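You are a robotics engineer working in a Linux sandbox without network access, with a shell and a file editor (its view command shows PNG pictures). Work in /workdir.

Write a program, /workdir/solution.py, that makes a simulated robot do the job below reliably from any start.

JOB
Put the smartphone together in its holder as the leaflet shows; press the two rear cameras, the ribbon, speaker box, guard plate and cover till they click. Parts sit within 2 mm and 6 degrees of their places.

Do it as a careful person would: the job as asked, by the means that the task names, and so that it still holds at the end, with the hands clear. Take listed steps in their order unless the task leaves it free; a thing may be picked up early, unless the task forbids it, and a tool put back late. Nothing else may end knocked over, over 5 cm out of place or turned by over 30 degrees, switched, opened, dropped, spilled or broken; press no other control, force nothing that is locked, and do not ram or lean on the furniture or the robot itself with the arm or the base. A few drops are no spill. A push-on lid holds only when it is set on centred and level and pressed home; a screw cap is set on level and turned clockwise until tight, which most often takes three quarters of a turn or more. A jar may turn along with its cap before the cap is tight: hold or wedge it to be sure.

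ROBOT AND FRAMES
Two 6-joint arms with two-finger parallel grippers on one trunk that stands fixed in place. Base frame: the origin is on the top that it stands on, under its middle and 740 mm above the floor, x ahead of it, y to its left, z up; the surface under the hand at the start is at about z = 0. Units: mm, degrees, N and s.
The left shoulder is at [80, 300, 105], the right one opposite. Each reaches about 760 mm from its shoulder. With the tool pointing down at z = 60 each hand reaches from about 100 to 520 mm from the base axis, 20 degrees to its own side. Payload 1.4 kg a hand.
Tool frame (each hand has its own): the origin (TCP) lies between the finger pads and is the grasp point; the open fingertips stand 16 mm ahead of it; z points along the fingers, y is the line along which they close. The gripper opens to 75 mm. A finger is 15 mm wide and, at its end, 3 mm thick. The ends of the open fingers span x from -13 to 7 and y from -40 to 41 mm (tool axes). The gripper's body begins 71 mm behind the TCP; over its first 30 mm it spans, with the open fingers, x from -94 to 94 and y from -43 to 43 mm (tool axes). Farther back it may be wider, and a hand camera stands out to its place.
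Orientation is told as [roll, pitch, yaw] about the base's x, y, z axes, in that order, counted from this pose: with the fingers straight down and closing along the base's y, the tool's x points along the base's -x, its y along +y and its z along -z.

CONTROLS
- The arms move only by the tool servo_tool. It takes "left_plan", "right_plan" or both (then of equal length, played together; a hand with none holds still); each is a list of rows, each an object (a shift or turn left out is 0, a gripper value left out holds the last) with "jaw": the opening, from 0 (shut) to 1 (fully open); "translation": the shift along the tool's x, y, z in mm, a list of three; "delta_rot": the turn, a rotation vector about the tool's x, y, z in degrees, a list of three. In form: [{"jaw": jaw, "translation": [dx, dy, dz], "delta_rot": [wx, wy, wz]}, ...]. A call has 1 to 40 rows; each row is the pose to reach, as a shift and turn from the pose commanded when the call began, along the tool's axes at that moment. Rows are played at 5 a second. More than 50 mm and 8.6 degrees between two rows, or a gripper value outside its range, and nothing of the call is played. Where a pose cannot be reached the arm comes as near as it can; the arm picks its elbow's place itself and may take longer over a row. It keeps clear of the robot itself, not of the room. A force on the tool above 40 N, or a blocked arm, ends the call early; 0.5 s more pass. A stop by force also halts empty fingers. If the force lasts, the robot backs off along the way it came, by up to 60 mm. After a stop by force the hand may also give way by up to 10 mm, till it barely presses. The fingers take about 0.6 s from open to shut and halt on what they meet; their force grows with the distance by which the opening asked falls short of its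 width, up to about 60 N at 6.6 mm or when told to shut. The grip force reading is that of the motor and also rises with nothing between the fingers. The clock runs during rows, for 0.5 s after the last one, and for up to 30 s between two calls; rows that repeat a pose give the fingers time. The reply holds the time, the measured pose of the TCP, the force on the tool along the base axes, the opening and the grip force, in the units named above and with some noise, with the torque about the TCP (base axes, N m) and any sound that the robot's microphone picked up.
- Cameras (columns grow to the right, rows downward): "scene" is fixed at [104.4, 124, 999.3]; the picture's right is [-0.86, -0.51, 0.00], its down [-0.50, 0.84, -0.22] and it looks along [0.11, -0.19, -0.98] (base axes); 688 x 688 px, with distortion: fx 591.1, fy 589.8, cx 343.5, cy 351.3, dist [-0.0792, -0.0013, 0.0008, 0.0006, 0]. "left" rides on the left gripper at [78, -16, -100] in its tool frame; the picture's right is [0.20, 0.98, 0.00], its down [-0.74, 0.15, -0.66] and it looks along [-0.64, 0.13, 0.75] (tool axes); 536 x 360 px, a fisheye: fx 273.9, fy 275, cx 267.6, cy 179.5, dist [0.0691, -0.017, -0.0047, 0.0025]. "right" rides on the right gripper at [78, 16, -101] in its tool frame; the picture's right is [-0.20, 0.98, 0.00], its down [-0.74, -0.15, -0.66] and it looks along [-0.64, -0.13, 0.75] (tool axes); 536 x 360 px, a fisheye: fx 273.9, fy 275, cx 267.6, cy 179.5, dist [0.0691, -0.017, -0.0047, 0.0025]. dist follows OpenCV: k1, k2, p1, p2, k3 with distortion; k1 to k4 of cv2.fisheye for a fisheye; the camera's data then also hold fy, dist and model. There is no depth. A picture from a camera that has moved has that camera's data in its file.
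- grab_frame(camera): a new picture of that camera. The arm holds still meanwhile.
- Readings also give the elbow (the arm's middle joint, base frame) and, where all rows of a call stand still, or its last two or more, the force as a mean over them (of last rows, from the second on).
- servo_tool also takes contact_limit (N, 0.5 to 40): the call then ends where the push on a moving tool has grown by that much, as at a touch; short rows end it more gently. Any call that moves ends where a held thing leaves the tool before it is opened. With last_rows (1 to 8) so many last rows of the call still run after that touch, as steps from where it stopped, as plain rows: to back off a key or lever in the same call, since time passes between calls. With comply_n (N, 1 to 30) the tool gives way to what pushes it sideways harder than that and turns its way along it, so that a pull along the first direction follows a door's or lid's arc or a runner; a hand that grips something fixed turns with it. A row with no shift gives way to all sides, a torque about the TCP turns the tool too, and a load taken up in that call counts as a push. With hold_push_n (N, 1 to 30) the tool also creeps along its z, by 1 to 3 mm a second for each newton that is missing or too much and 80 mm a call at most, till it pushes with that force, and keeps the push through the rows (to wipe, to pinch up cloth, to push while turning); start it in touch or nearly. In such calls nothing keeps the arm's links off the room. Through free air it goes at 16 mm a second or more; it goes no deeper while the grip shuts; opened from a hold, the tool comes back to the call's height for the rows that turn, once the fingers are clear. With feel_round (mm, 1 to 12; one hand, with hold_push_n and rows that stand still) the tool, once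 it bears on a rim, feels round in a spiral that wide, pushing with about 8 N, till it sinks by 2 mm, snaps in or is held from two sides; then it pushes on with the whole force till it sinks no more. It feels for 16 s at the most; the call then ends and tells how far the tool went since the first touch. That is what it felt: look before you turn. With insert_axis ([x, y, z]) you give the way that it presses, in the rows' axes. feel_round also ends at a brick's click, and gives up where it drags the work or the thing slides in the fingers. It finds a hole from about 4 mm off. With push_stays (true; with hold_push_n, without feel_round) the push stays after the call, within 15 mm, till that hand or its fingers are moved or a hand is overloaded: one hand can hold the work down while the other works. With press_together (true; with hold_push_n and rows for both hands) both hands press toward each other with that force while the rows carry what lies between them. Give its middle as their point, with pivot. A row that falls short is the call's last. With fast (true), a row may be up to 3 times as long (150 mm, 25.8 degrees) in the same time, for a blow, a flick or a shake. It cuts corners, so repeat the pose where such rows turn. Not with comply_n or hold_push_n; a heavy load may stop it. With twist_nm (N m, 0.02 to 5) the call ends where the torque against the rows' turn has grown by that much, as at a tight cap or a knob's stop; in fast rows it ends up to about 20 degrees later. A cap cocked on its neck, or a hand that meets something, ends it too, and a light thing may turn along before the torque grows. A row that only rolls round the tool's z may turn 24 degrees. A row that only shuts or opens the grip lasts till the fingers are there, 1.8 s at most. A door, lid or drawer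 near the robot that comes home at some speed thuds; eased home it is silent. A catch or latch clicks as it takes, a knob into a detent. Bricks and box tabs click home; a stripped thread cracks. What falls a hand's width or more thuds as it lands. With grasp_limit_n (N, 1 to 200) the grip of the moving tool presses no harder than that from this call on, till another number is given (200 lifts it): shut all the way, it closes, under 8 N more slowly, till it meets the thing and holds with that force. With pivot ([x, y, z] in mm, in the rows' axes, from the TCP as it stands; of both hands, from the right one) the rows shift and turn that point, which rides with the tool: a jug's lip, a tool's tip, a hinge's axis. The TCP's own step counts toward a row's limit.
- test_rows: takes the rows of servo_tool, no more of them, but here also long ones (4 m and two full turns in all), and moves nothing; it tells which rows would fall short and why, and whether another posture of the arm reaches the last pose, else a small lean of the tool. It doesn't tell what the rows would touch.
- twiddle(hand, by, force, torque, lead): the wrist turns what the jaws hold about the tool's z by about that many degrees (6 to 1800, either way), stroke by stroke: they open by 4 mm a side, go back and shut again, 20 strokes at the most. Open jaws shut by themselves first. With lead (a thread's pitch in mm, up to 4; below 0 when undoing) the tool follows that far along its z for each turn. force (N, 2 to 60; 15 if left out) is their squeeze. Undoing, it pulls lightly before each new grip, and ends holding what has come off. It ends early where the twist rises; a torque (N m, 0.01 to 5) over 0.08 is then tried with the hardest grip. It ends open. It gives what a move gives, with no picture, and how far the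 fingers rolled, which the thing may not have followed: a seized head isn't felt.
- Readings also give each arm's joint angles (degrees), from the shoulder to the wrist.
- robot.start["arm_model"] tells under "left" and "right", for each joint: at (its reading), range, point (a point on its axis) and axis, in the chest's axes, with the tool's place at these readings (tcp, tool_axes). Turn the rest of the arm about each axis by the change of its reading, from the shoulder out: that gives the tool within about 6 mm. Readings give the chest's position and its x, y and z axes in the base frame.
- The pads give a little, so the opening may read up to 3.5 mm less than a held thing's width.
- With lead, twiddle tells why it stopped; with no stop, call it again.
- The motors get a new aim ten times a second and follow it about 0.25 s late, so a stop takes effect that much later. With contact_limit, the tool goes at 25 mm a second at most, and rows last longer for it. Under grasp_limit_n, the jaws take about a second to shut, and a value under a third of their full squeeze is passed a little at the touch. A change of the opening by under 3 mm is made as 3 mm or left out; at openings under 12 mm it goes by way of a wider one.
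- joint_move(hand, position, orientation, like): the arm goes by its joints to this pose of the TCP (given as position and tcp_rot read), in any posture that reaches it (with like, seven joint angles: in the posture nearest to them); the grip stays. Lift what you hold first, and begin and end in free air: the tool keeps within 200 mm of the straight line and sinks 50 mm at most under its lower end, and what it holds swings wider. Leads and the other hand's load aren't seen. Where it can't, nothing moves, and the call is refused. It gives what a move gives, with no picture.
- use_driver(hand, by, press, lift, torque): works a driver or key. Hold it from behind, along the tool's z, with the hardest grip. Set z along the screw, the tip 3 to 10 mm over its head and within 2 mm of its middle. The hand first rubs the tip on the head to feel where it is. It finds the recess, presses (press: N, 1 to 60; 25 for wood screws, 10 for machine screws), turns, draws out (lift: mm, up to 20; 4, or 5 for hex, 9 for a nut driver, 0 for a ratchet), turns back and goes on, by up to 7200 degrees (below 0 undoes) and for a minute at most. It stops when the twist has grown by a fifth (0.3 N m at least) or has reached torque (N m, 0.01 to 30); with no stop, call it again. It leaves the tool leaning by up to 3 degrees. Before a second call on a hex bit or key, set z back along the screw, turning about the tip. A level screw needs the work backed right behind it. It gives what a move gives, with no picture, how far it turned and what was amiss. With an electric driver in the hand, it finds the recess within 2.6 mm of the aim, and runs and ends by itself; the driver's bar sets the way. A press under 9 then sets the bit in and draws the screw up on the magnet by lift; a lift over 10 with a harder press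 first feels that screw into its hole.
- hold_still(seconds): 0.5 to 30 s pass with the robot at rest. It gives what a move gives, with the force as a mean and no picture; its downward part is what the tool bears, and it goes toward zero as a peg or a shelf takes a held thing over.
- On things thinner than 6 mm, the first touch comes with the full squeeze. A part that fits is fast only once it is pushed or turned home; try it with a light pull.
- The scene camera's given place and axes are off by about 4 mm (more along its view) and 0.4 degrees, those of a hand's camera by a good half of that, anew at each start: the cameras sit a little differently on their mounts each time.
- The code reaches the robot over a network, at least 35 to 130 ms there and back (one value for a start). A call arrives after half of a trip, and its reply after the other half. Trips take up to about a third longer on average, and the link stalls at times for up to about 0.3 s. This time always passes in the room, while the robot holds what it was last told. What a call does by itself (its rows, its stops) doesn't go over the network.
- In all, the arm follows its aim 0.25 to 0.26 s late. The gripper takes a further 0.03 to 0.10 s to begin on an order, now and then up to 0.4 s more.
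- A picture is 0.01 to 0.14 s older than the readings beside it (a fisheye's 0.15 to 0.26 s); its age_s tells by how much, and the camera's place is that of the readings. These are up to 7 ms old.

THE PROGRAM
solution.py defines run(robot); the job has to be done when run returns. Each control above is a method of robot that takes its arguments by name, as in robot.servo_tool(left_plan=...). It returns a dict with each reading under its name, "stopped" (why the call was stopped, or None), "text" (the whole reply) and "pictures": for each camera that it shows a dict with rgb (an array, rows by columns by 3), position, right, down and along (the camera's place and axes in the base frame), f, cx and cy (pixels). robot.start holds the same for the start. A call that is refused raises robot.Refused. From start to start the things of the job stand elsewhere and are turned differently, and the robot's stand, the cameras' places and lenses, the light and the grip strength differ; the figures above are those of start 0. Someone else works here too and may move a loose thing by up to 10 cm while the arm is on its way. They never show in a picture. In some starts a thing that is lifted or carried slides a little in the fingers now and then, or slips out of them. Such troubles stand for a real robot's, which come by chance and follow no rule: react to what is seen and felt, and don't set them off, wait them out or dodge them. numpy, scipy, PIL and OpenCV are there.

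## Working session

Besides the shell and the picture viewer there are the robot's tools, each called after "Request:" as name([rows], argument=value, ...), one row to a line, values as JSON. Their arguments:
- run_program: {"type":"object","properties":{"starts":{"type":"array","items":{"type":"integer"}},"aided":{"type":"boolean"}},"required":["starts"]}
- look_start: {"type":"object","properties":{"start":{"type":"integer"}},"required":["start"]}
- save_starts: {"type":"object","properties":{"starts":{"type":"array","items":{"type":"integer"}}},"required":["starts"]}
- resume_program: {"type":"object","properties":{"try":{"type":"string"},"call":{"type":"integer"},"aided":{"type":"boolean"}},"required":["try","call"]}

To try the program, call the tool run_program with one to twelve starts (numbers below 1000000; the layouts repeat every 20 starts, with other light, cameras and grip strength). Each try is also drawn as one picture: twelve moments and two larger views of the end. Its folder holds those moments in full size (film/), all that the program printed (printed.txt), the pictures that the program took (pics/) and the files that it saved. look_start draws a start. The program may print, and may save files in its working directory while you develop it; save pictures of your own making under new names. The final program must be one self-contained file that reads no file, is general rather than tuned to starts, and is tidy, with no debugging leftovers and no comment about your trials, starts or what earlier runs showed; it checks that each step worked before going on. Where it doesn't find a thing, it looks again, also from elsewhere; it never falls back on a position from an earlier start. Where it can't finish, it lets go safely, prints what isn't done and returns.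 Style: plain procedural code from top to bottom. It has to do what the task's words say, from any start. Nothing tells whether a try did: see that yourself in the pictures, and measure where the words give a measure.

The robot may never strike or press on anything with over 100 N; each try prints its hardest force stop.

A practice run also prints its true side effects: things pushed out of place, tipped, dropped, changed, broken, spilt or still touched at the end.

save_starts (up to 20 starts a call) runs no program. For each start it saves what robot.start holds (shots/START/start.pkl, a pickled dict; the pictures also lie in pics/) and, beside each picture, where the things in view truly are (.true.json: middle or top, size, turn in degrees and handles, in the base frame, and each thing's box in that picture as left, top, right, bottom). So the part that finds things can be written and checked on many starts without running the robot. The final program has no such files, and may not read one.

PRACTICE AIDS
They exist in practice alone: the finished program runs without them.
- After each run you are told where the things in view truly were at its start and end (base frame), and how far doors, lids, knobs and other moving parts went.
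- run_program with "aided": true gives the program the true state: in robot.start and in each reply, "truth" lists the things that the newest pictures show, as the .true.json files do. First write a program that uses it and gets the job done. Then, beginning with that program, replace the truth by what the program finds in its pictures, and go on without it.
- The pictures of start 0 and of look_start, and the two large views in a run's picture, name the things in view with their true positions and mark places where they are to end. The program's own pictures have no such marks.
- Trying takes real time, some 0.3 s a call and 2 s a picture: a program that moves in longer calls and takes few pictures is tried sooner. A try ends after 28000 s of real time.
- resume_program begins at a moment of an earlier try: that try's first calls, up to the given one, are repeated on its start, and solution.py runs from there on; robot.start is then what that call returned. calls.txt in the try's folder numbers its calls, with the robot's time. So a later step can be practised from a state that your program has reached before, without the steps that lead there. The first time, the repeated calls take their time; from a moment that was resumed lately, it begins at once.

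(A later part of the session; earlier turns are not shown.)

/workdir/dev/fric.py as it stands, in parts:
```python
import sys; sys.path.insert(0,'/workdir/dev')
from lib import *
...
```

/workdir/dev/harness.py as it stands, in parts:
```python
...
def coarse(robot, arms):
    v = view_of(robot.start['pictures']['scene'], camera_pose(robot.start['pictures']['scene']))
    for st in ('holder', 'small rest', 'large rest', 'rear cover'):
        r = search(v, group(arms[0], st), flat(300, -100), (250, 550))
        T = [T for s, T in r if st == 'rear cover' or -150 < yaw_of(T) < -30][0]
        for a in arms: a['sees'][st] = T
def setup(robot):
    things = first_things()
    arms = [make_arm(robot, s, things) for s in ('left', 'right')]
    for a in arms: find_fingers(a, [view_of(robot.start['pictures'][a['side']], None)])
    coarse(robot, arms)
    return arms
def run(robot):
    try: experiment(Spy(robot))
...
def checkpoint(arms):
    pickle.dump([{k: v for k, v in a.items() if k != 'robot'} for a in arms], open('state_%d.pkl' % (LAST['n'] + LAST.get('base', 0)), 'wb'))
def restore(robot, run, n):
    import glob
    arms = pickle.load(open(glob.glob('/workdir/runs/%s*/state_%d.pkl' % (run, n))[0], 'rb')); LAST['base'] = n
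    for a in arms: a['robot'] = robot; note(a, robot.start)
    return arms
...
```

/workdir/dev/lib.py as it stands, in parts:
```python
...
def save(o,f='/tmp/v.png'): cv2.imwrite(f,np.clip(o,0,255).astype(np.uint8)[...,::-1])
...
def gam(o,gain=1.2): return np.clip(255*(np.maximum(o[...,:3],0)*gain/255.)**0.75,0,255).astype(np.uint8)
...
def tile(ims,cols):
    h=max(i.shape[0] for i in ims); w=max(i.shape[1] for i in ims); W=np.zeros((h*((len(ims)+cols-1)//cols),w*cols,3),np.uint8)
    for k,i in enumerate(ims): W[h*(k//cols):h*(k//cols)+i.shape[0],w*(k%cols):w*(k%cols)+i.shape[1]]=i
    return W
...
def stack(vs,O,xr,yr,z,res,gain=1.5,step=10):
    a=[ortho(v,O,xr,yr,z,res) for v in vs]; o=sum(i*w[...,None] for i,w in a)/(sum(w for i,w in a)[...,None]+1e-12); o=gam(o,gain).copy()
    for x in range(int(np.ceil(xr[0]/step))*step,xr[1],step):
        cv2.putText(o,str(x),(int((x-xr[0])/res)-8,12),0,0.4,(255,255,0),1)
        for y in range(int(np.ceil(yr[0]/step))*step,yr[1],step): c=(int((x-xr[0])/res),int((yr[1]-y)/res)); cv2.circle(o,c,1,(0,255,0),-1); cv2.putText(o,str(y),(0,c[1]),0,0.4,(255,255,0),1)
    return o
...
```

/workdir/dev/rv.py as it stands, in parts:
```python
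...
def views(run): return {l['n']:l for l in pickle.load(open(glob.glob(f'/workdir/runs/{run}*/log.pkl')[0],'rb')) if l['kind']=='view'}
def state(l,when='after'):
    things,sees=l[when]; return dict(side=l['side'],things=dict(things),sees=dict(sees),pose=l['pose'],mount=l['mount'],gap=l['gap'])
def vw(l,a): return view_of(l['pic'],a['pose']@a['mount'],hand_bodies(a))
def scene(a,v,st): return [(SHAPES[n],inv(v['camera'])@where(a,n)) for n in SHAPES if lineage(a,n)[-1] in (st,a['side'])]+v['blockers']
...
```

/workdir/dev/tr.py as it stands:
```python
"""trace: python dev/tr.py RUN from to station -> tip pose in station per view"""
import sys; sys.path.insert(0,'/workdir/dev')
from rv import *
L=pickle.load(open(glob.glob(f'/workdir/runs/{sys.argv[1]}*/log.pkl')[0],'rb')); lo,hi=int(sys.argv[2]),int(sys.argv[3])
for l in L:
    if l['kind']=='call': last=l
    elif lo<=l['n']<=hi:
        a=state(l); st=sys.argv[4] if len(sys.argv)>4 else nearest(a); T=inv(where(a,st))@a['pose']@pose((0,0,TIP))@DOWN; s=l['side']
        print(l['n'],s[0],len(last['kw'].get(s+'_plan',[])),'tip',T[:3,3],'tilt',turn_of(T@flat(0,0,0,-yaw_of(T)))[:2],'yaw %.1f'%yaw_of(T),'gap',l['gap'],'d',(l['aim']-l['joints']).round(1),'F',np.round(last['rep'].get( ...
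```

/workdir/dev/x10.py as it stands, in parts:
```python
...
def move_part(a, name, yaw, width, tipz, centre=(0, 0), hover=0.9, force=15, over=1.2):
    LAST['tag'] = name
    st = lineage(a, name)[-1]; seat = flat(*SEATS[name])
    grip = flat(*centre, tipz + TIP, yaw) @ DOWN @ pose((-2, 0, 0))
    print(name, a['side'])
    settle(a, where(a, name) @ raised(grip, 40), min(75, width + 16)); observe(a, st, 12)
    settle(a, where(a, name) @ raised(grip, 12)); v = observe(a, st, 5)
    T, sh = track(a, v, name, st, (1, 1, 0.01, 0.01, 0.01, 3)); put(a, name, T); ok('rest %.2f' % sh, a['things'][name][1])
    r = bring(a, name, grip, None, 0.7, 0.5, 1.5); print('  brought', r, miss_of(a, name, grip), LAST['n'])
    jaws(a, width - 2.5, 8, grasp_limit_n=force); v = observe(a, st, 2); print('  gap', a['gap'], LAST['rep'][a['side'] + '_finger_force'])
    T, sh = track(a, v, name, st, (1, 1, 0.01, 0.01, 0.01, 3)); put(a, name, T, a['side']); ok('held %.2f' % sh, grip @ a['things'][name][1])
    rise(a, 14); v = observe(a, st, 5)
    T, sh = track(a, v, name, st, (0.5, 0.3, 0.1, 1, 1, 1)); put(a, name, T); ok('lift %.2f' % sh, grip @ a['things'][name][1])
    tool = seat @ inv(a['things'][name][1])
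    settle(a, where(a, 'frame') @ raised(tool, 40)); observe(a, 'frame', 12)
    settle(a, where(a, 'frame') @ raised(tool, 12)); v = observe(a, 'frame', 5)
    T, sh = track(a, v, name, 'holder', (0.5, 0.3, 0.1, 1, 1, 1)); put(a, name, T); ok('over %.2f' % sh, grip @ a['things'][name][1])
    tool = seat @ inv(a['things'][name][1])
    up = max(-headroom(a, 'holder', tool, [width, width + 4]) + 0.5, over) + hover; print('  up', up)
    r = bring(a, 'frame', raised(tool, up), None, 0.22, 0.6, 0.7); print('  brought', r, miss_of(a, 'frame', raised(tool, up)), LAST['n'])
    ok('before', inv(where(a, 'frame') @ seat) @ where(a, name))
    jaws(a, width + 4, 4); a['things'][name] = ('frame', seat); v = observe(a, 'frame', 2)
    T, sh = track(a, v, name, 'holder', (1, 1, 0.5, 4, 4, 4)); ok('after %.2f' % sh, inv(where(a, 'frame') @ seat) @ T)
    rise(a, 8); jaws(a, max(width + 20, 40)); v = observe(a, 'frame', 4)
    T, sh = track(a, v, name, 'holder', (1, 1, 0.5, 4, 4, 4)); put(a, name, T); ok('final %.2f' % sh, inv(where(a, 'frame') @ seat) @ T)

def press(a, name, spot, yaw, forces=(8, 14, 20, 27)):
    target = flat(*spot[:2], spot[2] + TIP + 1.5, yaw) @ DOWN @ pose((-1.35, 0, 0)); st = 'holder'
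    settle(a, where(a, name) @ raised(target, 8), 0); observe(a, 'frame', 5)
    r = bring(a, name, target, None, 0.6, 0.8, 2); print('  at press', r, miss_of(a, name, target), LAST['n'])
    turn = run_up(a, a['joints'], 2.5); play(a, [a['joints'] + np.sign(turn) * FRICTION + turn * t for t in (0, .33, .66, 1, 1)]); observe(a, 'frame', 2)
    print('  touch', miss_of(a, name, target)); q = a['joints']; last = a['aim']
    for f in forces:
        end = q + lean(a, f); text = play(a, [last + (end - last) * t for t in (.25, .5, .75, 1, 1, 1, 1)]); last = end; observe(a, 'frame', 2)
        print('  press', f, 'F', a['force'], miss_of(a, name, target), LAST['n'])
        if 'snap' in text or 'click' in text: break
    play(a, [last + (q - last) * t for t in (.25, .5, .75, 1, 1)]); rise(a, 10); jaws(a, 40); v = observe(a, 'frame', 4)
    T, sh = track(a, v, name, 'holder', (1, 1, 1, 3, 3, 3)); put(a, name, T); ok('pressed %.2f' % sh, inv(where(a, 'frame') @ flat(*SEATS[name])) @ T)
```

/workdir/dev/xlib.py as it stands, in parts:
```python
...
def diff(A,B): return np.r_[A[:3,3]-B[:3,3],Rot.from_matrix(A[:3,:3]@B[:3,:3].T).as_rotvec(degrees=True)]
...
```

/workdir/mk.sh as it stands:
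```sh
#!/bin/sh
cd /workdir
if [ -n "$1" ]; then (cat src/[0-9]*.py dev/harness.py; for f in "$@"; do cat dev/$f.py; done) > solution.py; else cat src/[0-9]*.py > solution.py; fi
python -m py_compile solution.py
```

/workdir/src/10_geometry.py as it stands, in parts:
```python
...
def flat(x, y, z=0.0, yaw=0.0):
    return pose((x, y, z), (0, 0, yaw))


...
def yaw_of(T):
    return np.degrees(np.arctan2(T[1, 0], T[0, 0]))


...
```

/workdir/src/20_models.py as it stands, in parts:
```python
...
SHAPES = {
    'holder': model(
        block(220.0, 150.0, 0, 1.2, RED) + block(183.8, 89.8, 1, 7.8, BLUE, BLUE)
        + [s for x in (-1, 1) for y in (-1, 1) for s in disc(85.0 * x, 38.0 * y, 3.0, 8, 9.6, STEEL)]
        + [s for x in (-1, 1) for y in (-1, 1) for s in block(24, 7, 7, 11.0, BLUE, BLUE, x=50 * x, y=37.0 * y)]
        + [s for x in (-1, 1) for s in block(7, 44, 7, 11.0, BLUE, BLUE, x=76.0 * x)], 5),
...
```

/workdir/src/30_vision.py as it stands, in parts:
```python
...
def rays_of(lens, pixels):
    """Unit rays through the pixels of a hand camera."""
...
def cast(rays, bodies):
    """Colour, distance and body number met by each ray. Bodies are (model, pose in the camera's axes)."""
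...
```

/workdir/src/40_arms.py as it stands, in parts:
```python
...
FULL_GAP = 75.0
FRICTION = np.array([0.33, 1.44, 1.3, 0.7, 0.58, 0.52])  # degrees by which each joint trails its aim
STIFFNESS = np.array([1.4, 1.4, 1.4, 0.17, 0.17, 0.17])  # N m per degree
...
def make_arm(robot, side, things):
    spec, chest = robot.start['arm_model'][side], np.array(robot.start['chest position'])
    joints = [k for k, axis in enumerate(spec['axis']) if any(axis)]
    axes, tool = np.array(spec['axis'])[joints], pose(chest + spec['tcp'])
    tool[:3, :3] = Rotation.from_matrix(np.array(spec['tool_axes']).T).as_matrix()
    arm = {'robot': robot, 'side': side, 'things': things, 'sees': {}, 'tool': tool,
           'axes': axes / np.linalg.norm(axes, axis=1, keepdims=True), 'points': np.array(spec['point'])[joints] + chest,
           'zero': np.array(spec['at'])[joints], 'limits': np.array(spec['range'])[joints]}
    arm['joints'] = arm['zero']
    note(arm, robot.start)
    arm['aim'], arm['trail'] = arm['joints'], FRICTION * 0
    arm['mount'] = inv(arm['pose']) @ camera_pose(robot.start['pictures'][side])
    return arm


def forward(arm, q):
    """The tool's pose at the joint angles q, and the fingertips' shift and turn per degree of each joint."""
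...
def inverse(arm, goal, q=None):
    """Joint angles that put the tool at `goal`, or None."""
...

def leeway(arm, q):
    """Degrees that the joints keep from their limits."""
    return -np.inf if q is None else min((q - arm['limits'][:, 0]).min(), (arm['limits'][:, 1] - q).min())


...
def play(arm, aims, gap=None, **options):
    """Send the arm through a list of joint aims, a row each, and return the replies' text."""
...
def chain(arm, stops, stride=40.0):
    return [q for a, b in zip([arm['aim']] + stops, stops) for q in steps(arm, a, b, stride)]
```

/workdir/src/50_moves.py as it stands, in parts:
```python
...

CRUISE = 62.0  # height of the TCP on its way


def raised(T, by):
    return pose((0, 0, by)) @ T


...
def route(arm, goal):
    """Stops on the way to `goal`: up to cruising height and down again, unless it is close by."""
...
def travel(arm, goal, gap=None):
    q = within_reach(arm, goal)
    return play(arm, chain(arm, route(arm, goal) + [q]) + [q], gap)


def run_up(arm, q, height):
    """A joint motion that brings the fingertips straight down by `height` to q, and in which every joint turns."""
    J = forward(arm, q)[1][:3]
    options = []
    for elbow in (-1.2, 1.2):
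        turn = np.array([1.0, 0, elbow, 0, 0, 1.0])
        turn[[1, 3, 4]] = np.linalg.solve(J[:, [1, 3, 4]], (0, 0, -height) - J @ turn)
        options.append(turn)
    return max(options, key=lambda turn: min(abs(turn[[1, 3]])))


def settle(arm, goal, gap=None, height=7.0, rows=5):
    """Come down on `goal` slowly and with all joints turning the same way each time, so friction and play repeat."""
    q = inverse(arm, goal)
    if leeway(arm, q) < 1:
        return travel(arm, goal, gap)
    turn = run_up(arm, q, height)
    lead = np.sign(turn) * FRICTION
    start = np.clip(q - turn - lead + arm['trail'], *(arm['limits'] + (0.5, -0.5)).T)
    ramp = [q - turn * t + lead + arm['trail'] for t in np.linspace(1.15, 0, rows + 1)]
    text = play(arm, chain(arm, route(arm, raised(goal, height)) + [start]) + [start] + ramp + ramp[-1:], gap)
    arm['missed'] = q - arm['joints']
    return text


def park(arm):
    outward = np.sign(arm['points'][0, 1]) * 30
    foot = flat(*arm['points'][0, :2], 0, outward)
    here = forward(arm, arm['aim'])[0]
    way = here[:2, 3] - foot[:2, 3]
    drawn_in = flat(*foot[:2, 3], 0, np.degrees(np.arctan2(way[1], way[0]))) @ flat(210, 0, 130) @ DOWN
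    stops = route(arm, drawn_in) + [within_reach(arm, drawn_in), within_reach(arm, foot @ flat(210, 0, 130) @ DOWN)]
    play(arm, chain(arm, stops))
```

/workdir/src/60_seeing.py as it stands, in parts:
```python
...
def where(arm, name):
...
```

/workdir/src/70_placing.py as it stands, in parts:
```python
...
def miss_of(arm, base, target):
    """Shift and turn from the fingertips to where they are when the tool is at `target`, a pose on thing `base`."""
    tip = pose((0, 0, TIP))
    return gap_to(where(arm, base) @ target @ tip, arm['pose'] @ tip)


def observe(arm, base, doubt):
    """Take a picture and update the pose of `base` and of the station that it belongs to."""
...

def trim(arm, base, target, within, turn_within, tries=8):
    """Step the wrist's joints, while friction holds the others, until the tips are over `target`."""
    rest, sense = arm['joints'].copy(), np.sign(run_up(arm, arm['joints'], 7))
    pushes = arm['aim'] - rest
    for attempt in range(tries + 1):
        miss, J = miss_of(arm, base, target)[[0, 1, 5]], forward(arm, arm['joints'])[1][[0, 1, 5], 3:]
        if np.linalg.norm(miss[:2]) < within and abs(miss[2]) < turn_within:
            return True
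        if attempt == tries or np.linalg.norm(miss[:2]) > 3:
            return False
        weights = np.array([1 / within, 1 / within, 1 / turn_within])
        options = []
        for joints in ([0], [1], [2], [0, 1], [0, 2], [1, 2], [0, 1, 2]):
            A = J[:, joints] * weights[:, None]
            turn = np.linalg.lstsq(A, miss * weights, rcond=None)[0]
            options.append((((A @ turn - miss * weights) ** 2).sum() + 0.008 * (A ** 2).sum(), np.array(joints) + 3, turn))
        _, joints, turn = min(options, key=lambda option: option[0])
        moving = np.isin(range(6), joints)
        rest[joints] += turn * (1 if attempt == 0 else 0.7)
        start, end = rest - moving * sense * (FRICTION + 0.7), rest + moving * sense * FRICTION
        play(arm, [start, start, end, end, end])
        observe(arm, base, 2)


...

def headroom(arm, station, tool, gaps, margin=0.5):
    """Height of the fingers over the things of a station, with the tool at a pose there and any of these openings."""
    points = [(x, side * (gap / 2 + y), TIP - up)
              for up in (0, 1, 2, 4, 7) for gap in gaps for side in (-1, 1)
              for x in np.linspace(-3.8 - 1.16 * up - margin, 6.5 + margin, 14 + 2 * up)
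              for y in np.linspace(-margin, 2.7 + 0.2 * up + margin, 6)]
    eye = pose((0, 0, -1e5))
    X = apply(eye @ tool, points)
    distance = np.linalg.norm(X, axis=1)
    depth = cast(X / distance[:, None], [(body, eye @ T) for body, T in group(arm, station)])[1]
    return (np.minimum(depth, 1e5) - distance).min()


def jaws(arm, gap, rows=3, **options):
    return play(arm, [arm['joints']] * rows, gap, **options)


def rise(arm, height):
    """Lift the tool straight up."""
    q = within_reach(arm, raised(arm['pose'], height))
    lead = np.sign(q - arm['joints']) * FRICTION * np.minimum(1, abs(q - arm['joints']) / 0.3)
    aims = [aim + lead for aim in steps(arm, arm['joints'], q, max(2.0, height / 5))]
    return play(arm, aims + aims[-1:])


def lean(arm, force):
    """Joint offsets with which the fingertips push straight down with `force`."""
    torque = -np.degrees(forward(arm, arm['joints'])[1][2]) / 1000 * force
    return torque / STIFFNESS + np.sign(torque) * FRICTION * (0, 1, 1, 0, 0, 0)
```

```bash
cd /workdir && cat > dev/sub.py <<'EOF'
def sub(f,a,b,n=1):
    f='/workdir/'+f; s=open(f).read(); assert a in s,(f,a); open(f,'w').write(s.replace(a,b) if n==0 else s.replace(a,b,n))
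def cut(f,a,b,new):
    f='/workdir/'+f; s=open(f).read(); i=s.index(a); j=len(s) if b is None else s.index(b,i+1); open(f,'w').write(s[:i]+new+s[j:])
EOF
python - <<'EOF'
import sys; sys.path.insert(0,'/workdir/dev')
from sub import *
a='src/40_arms.py'
cut(a,'FRICTION = ','STIFFNESS','')
sub(a,"arm['aim'], arm['trail'] = arm['joints'], FRICTION * 0","arm['aim'], arm['trail'] = arm['joints'], {-1: np.zeros(6), 1: np.zeros(6)}")
sub(a,"def leeway(arm, q):",'''def friction(arm, q):
    """Degrees by which each joint trails its aim; at the shoulder this grows with the reach."""
    return np.array([0.37, -0.195 * forward(arm, q)[1][2, 1], 0.88, 0.58, 0.68, 0.6])


def leeway(arm, q):''')
m='src/50_moves.py'
cut(m,'def settle(','def park(','''def settle(arm, goal, gap=None, learn=0.7):
    """Come down on `goal` slowly and with all joints turning the same way each time, so friction and play repeat."""
    q = inverse(arm, goal)
    if leeway(arm, q) < 1:
        return travel(arm, goal, gap)
    turn = run_up(arm, q)
    lead, trail = np.sign(turn) * friction(arm, q), arm['trail'][np.sign(turn[2])]
    start = np.clip(q - turn - lead + trail, *(arm['limits'] + (0.5, -0.5)).T)
    ramp = [q - turn * t + lead + trail for t in np.linspace(1.15, 0, 6)]
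    text = play(arm, chain(arm, route(arm, raised(goal, RUN_UP)) + [start]) + [start] + ramp + ramp[-1:], gap)
    trail += learn * np.clip(q - arm['joints'], -1, 1)
    return text


''')
sub(m,'def run_up(arm, q, height):','def run_up(arm, q):')
sub(m,'straight down by `height` to q','straight down to q')
sub(m,'(0, 0, -height)','(0, 0, -RUN_UP)')
sub(m,"CRUISE = 62.0  # height of the TCP on its way\n","CRUISE = 62.0  # height of the TCP on its way\nRUN_UP = 7.0  # length of the slow descent that ends a move\n")
p='src/70_placing.py'
cut(p,'def trim(','def headroom(','''def stray(miss, size):
    """How far a shift and turn (x, y, degrees) take the corners of a rectangle with half sides `size`."""
    return (abs(miss[..., :2]) + np.radians(abs(miss[..., 2:])) * np.array(size)[::-1]).max(-1)


def trim(arm, base, target, within, size, tries=8):
    """Step the wrist's joints, while friction holds the others, until the tips are over `target`."""
    rest, axes = arm['joints'].copy(), flat(0, 0, 0, yaw_of(where(arm, base)))[:3, :3].T
    lead = np.sign(run_up(arm, rest)) * friction(arm, rest)
    J = axes @ forward(arm, rest)[1][[0, 1, 5], 3:]
    scatter = np.random.default_rng(0).normal(size=(200, 3)) * 0.11
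    for attempt in range(tries + 1):
        miss = axes @ miss_of(arm, base, target)[[0, 1, 5]]
        if stray(miss, size) < within:
            return True
        if attempt == tries or np.linalg.norm(miss[:2]) > 3:
            return False
        options, weights = [], np.r_[1, 1, np.radians(max(size) + 3)]
        for joints in ([0], [1], [2], [0, 1], [0, 2], [1, 2], [0, 1, 2]):
            turn = np.linalg.lstsq(J[:, joints] * weights[:, None], miss * weights, rcond=None)[0]
            left = stray(miss - (turn + scatter[:, joints]) @ J[:, joints].T, size)
            options.append((np.mean(left < within) - 0.1 * left.mean() - abs(turn).max() / 20, np.array(joints) + 3, turn))
        _, joints, turn = max(options, key=lambda option: option[0])
        rest[joints] += turn * (1 if attempt == 0 else 0.7)
        push = lead * np.isin(range(6), joints)
        play(arm, [rest - 2.1 * push] * 2 + [rest + push] * 3)
        observe(arm, base, 2)


def bring(arm, base, target, within, size, band, gap=None, tries=8):
    """Bring the tool to `target`, a pose on `base`, to `within` mm sideways and `band` mm in height."""
    for attempt in range(tries):
        settle(arm, where(arm, base) @ target, gap, 0.35)
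        observe(arm, base, 3)
        miss = miss_of(arm, base, target)
        if abs(miss[2]) < band * (1 + attempt / 8) and np.linalg.norm(miss[:2]) < 2 and trim(arm, base, target, within, size):
            return True
    return False


''')
sub(p,"* FRICTION * np.minimum","* friction(arm, q) * np.minimum")
sub(p,"* FRICTION * (0, 1","* friction(arm, arm['joints']) * (0, 1")
x='dev/x10.py'
sub(x,"bring(a, name, grip, None, 0.7, 0.5, 1.5)","bring(a, name, grip, 0.8, (15, 15), 0.5)")
sub(x,"raised(tool, up), None, 0.22, 0.6, 0.7)","raised(tool, up), 0.3, abs(SHAPES[name]['points']).max(0)[:2], 0.6)")
cut(x,"    settle(a, where(a, name) @ raised(target, 8), 0)","    print('  touch'","""    settle(a, where(a, name) @ raised(target, 6), 0); observe(a, 'frame', 5)
    settle(a, where(a, name) @ raised(target, -2), 0, 0); observe(a, 'frame', 3)
""")
sub(x,"rise(a, 8); jaws(a, max(width + 20, 40)); v = observe(a, 'frame', 4)","rise(a, 8); jaws(a, max(width + 20, 40)); v = observe(a, 'frame', 4); print('  risen', miss_of(a, 'frame', raised(tool, up)))")
sub('dev/harness.py',"    return arms\ndef show","    for a in arms:\n        if not isinstance(a['trail'], dict): a['trail'] = {-1: np.zeros(6), 1: np.zeros(6)}\n    return arms\ndef show")
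EOF
cat > dev/e14.py <<'EOF'
def experiment(robot):
    L, R = arms = restore(robot, '015', 448)
    press(R, 'link ribbon', (42.6, 0, 2.2), 180); press(R, 'link ribbon', (-42.6, 0, 2.2), 180); park(R); checkpoint(arms)
    move_part(L, 'guard plate', 90, 31.9, -0.8, over=3.0); checkpoint(arms); press(L, 'guard plate', (0, -5, 1), 90); park(L)
    move_part(R, 'speaker box', 90, 23.5, -0.3, over=3.0); checkpoint(arms); press(R, 'speaker box', (0, 0, 1.8), 90); park(R)
    move_part(L, 'finger reader', 90, 12.6, 1.0, over=3.0); park(L); checkpoint(arms)
EOF
./mk.sh x10 e14
```

```text
(no output)
```

Request:
resume_program(try="015_start0", call=448)

```text
start 0: the program ran to its end; ended at 748 s after 155 calls; force stops 0; side effects: none; picture: runs/016_start0/film.png
truly, at the start (base frame, mm): ear speaker middle [290.0, 238.0, 13.0], turned -92.0 degrees; selfie camera middle [287.0, 183.0, 13.0], turned -92.0 degrees; coin motor middle [391.0, -366.0, 13.0], turned -90.0 degrees; motherboard middle [375.0, 221.0, 12.0], turned -92.0 degrees; socket board middle [306.0, -273.0, 13.0], turned -90.0 degrees; pouch battery middle [391.0, -282.0, 13.0], turned -90.0 degrees; finger reader middle [285.0, 128.0, 12.0], turned -92.0 degrees; large camera middle [224.0, 225.0, 15.0], turned -92.0 degrees; small camera middle [221.0, 150.0, 14.0], turned -92.0 degrees; link ribbon middle [236.0, -315.0, 10.0], turned -90.0 degrees; speaker box middle [306.0, -353.0, 12.0], turned -90.0 degrees; guard plate middle [369.0, 141.0, 12.0], turned -92.0 degrees; rear cover middle [433.0, -97.0, 4.0], turned 99.0 degrees; large parts rest middle [321.0, -315.0, 6.0], turned -90.0 degrees; green slim plug middle [395.0, 406.0, 4.0], turned -90.0 degrees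; small parts rest middle [302.0, 182.0, 6.0], turned -92.0 degrees
truly, at the end (base frame, mm): motherboard middle [292.0, 3.0, 13.0], turned -90.0 degrees; socket board middle [285.0, -98.0, 13.0], turned -90.0 degrees; pouch battery middle [293.0, -50.0, 13.0], turned -90.0 degrees; finger reader middle [291.0, 10.0, 18.0], turned -90.0 degrees; large camera middle [316.0, 22.0, 15.0], turned -91.0 degrees; small camera middle [316.0, 7.0, 15.0], turned -89.0 degrees; link ribbon middle [270.0, -51.0, 15.0], turned -92.0 degrees; speaker box middle [302.0, -98.0, 16.0], turned -90.0 degrees; guard plate middle [285.0, 14.0, 16.0], turned -89.0 degrees; rear cover middle [433.0, -97.0, 4.0], turned 99.0 degrees; green dock lead middle [290.0, 425.0, 2.0]; yellow dock lead middle [290.0, 514.0, 2.0]; large parts rest middle [322.0, -315.0, 6.0], turned -90.0 degrees; green slim plug middle [395.0, 406.0, 4.0], turned -90.0 degrees; green wide plug middle [394.0, 446.0, 4.0], turned -90.0 degrees; yellow round plug middle [397.0, 494.0, 5.0], turned -90.0 degrees
1.22 -0.07  0.26  0.04] 28
  pressed 0.78 [-1.42 -2.27 -0.13  0.1   1.16 -1.64] 32
guard plate left
  rest 0.95  [38.21 68.4  11.    0.   -0.   -0.1 ] 37
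  brought True [-0.24  0.05 -0.32  0.06  0.22 -0.05] 41
  gap 30.8 16.0
  held 0.85  [ 0.01 -0.25  0.11 -0.29 -0.27 -0.23] 43
  lift 0.86  [-0.04 -0.25  0.16  0.12  1.39  0.07] 45
  over 0.73  [-0.04 -0.3   0.19  0.26  1.37  0.09] 49
  up 3.9
  brought True [-0.1   0.02 -0.36  0.13 -0.4  -0.04] 63
  before     [ 0.03  0.11  4.27 -0.4  -0.13  0.05] 63
  after 0.68 [ 0.06  0.23  0.63  0.15 -0.46  0.48] 65
  risen [-0.24 -0.2  -5.28 -0.14 -0.45 -0.16]
  final 0.74 [ 0.04  0.22  0.63  0.37 -0.4   0.4 ] 68
  touch [-0.47 -0.37 -0.9   0.49 -0.02 -0.04]
  press 8 F [-0.16  0.27 11.46] [-0.44 -0.39 -0.64  0.27 -0.07 -0.02] 74
   [75] heard: snap
  press 14 F [ 1.25 -0.75 16.94] [-0.91 -0.48  0.6   0.35  0.03 -0.  ] 76
  pressed 0.58 [-0.04  0.48 -0.11 -0.29 -0.33  1.14] 80
speaker box right
  rest 1.00  [ 38.29 -14.9   11.     0.     0.    -0.01] 85
  brought True [ 0.56 -0.08 -0.01 -0.03 -0.06 -0.12] 87
  gap 22.5 15.1
  held 0.99  [ 0.14  0.53 -0.05  0.03  0.04 -0.03] 89
  lift 1.00  [ 0.16  0.56 -0.06  0.1  -0.43 -0.06] 91
  over 0.88  [ 0.17  0.57 -0.04  0.29 -1.11 -0.1 ] 95
  up 3.9
  brought True [ 0.12  0.08 -0.1   0.14 -0.23  0.21] 103
  before     [ 0.07 -0.13  4.   -0.23 -0.13 -0.22] 103
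  after 0.70 [ 0.36  0.43  0.66  0.66 -1.13 -0.27] 105
  risen [ 0.47  0.43 -6.16  0.48 -0.59  0.33]
  final 0.76 [ 0.29  0.33  0.75  0.74 -0.58 -0.17] 108
  touch [ 0.07 -0.46 -0.31 -0.35 -0.21 -0.2 ]
  press 8 F [-1.01 -1.37 10.26] [ 0.08 -0.44 -0.05 -0.23 -0.23 -0.24] 114
  press 14 F [-0.34 -0.2  15.68] [ 0.15 -0.39  0.11 -0.2  -0.26 -0.27] 116
   [117] heard: snap
  press 20 F [ 0.44  0.5  21.86] [ 0.08 -0.46  1.03 -0.25 -0.24 -0.35] 118
  pressed 0.69 [ 0.19 -0.12  0.75 -0.2  -0.53 -0.17] 122
finger reader left
  rest 0.65  [ 55.32 -14.82  11.    -0.    -0.     0.  ] 127
  brought True [ 0.03 -0.06  0.08  0.18  0.17  0.22] 129
  gap 12.0 11.6
  held 0.54  [ 0.34  0.39 -0.88 -0.23  0.57  0.06] 131
  lift 0.33  [ 0.27  0.57 -0.86 -0.36  0.66  0.06] 133
  over 0.47  [-0.02  0.87 -0.84 -0.55  0.6   0.06] 137
  up 3.9
  brought True [ 0.04 -0.03 -0.13 -0.17  0.11  0.02] 149
  before     [-0.03 -0.04  4.03  0.1   0.18 -0.03] 149
  after 0.81 [-0.2  -0.71 -0.55 -8.47 -0.62 -0.07] 151
  risen [ 0.82 -0.88 -6.12 -0.41 -0.06  0.07]
  final 0.81 [-0.17 -0.94 -0.49 -5.43 -2.57  0.05] 154
real s 531 cpu 19 calls 155 sim 748.0
```

```bash
cd /workdir && head -20 runs/016_start0/printed.txt; python dev/tr.py 016 1 32 holder | cut -c1-140; python dev/rv.py 016 ribbon:4,6,16,22,28,32:55 guard:80:40 speaker\ box:122:35 reader:131,137,149,154:16 ; ls runs/016_start0/*.pkl
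```

```text
  touch [-0.39  0.68 -1.2  -0.18  0.23  0.12]
  press 8 F [-0.44 -0.73  9.05] [-0.44  0.83  0.01 -0.01  0.14  0.11] 6
  press 14 F [ 0.73  0.72 16.32] [-0.41  0.83  0.06 -0.01  0.14  0.12] 8
  press 20 F [ 0.48  0.33 22.11] [-0.39  0.82  0.11 -0.04  0.2   0.15] 10
  press 27 F [ 0.36  0.16 27.07] [-0.38  0.81  0.15 -0.02  0.21  0.13] 12
  pressed 0.91 [-1.12  0.44  0.63  0.61  0.3   2.04] 16
  touch [-0.26 -0.87  0.11 -0.38  0.2  -0.07]
  press 8 F [ 0.82  0.86 10.55] [-0.17 -0.39  0.96 -0.1   0.17  0.05] 22
  press 14 F [ 1.11  1.79 17.35] [-0.16 -0.4   1.04 -0.09  0.19  0.04] 24
  press 20 F [ 1.31  2.75 23.05] [-0.17 -0.43  1.11 -0.07  0.2   0.04] 26
  press 27 F [-0.1   0.31 28.26] [-0.17 -0.5   1.22 -0.07  0.26  0.04] 28
  pressed 0.78 [-1.42 -2.27 -0.13  0.1   1.16 -1.64] 32
guard plate left
  rest 0.95  [38.21 68.4  11.    0.   -0.   -0.1 ] 37
  brought True [-0.24  0.05 -0.32  0.06  0.22 -0.05] 41
  gap 30.8 16.0
  held 0.85  [ 0.01 -0.25  0.11 -0.29 -0.27 -0.23] 43
  lift 0.86  [-0.04 -0.25  0.16  0.12  1.39  0.07] 45
  over 0.73  [-0.04 -0.3   0.19  0.26  1.37  0.09] 49
  up 3.9
2 r 12 tip [ 50.43 -19.32  22.74] tilt [0.91 0.77] yaw -178.2 gap 0.0 d [ 0.3  0.8 -0.7  0.2  0.8  0.6] F [-2. -4. -0.] fr [ 0.07 -0.19]
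4 r 9 tip [ 49.89 -18.59  17.6 ] tilt [1.56 1.02] yaw -178.3 gap 0.0 d [ 0.4  1.4 -0.7 -0.   0.7  0.6] F [-3. -6.  1.] fr [ 0.08 -0.18]
6 r 7 tip [ 50.05 -18.53  16.39] tilt [1.47 0.85] yaw -178.3 gap 0.0 d [ 0.1  2.3  2.  -1.1 -1.   0.2] F [-0. -1.  9.] fr [ 0.09 -0.16]
8 r 7 tip [ 50.08 -18.54  16.34] tilt [1.47 0.85] yaw -178.3 gap 0.0 d [ 0.   3.4  2.8 -2.  -1.9  0.1] F [ 1.  1. 16.] fr [ 0.12 -0.16]
10 r 7 tip [ 50.11 -18.55  16.3 ] tilt [1.53 0.87] yaw -178.3 gap 0.0 d [-0.   4.6  3.5 -2.9 -2.9  0.1] F [ 0.  0. 22.] fr [ 0.15 -0.17]
12 r 7 tip [ 50.13 -18.55  16.25] tilt [1.54 0.86] yaw -178.3 gap 0.0 d [ 0.1  5.6  4.3 -4.  -3.9  0.1] F [ 0.  0. 27.] fr [ 0.18 -0.17]
16 r 3 tip [ 49.8  -18.44  25.42] tilt [1.66 0.59] yaw -178.4 gap 40.0 d [ 0.  -0.1  0.  -0.   0.1  0.1] F [ 0. -0. -0.] fr [ 0.17 -0.16]
18 r 13 tip [-37.19 -22.6   24.59] tilt [0.46 0.55] yaw -178.0 gap 0.0 d [ 0.4  1.  -0.6  0.2  0.6  0.6] F [-3. -8. -2.] fr [ 0.17 -0.16]
20 r 9 tip [-37.22 -21.14  17.33] tilt [0.82 0.76] yaw -177.7 gap 0.0 d [ 0.3  1.5 -0.8  0.4  0.7  0.5] F [-3. -6.  2.] fr [ 0.19 -0.17]
22 r 7 tip [-36.7  -21.24  16.48] tilt [0.78 0.48] yaw -177.8 gap 0.0 d [ 0.1  2.9  2.  -1.4 -1.  -0.1] F [ 1.  1. 11.] fr [ 0.21 -0.17]
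24 r 7 tip [-36.71 -21.26  16.41] tilt [0.81 0.47] yaw -177.8 gap 0.0 d [ 0.1  4.3  2.8 -2.4 -1.6 -0. ] F [ 1.  2. 17.] fr [ 0.21 -0.18]
26 r 7 tip [-36.72 -21.24  16.33] tilt [0.82 0.45] yaw -177.8 gap 0.0 d [-0.   5.8  3.5 -3.5 -2.4 -0.1] F [ 1.  3. 23.] fr [ 0.22 -0.18]
28 r 7 tip [-36.78 -21.25  16.23] tilt [0.88 0.45] yaw -177.8 gap 0.0 d [ 0.   7.2  4.4 -5.1 -3.2 -0.1] F [-0.  0. 28.] fr [ 0.25 -0.18]
32 r 3 tip [-35.87 -21.68  24.76] tilt [0.86 0.36] yaw -177.7 gap 40.0 d [ 0.  -0.1  0.1  0.   0.   0. ] F [-0.  0. -0.] fr [ 0.24 -0.19]
runs/016_start0/log.pkl
runs/016_start0/state_481.pkl
runs/016_start0/state_516.pkl
runs/016_start0/state_556.pkl
runs/016_start0/state_603.pkl
```

View /tmp/v.png

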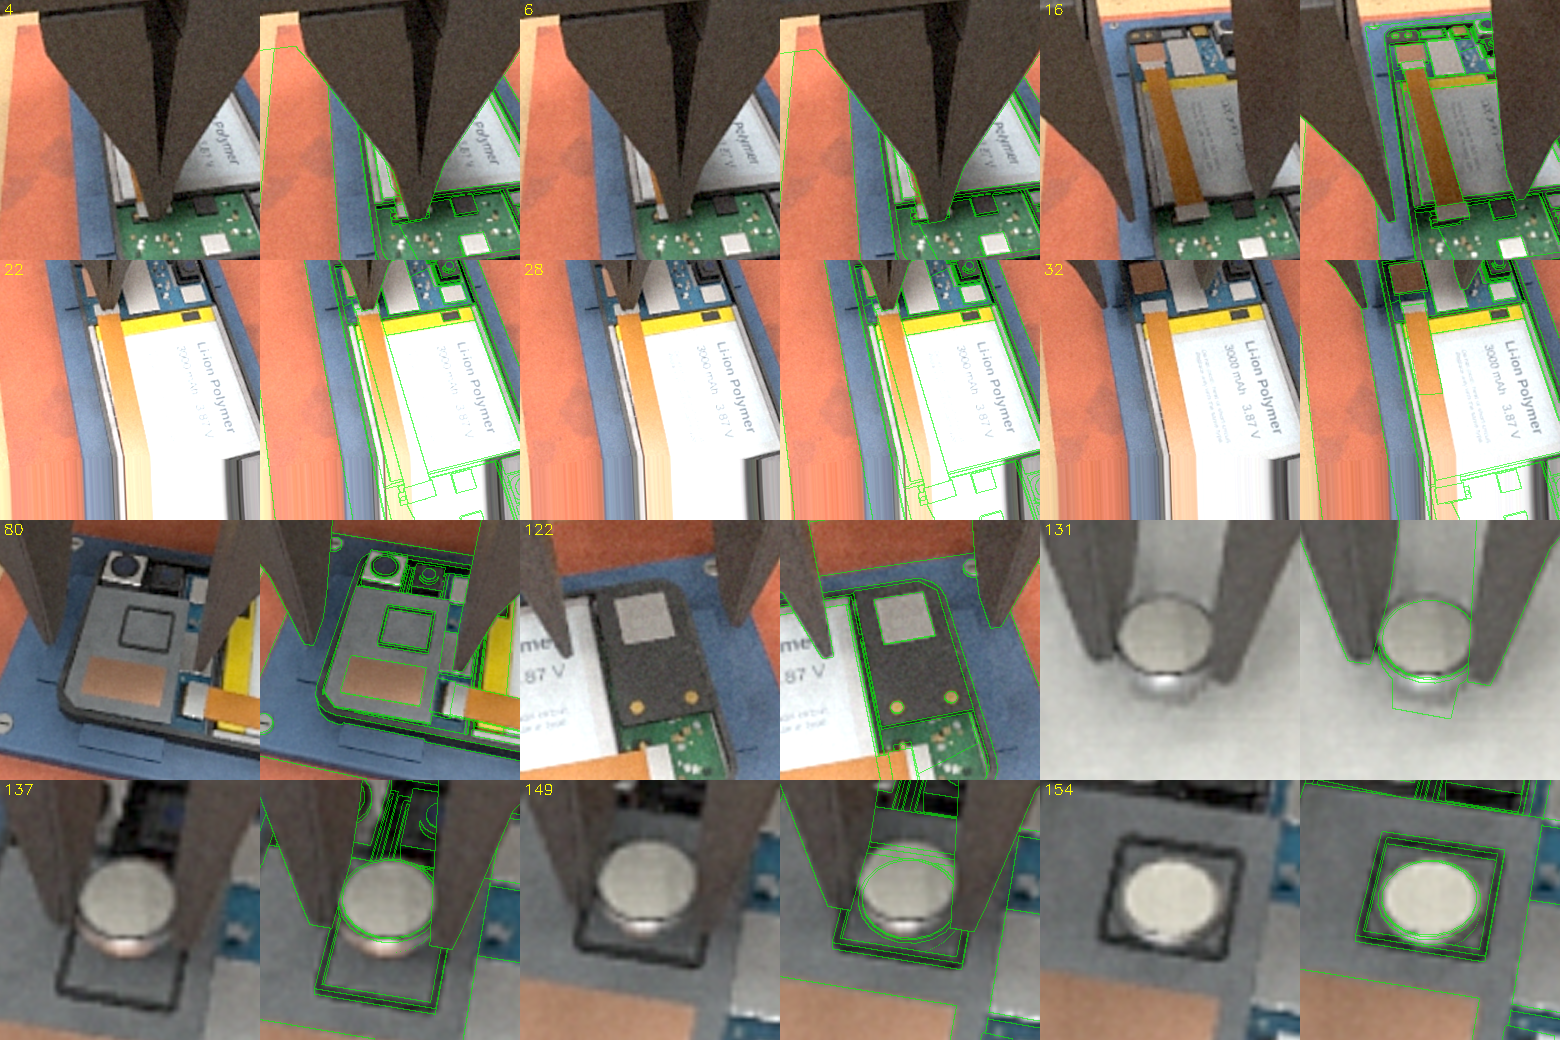

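```bash
cd /workdir
python - <<'EOF'
import sys; sys.path.insert(0,'/workdir/dev')
from rv import *
V=views('016'); ims=[]
for n,st in ((35,'small rest'),(125,'small rest'),(133,'small rest'),(83,'large rest'),(91,'large rest')):
    l=V[n]; a=state(l); v=vw(l,a); b=scene(a,v,st); uv=np.stack(np.meshgrid(np.arange(536),np.arange(360)),-1).astype(float)
    c=cast(rays_of(v['lens'],uv),b)[0]; i=gam(v['image'],1.1).copy(); e=(abs(np.diff(c,axis=0,append=c[-1:])).sum(2)+abs(np.diff(c,axis=1,append=c[:,-1:])).sum(2))>12; o=i.copy(); o[e]=(0,255,0); ims+=[i,o]
save(tile(ims[:2]+ims[2:4]+ims[6:10],2)); 
EOF
```

```text
(no output)
```

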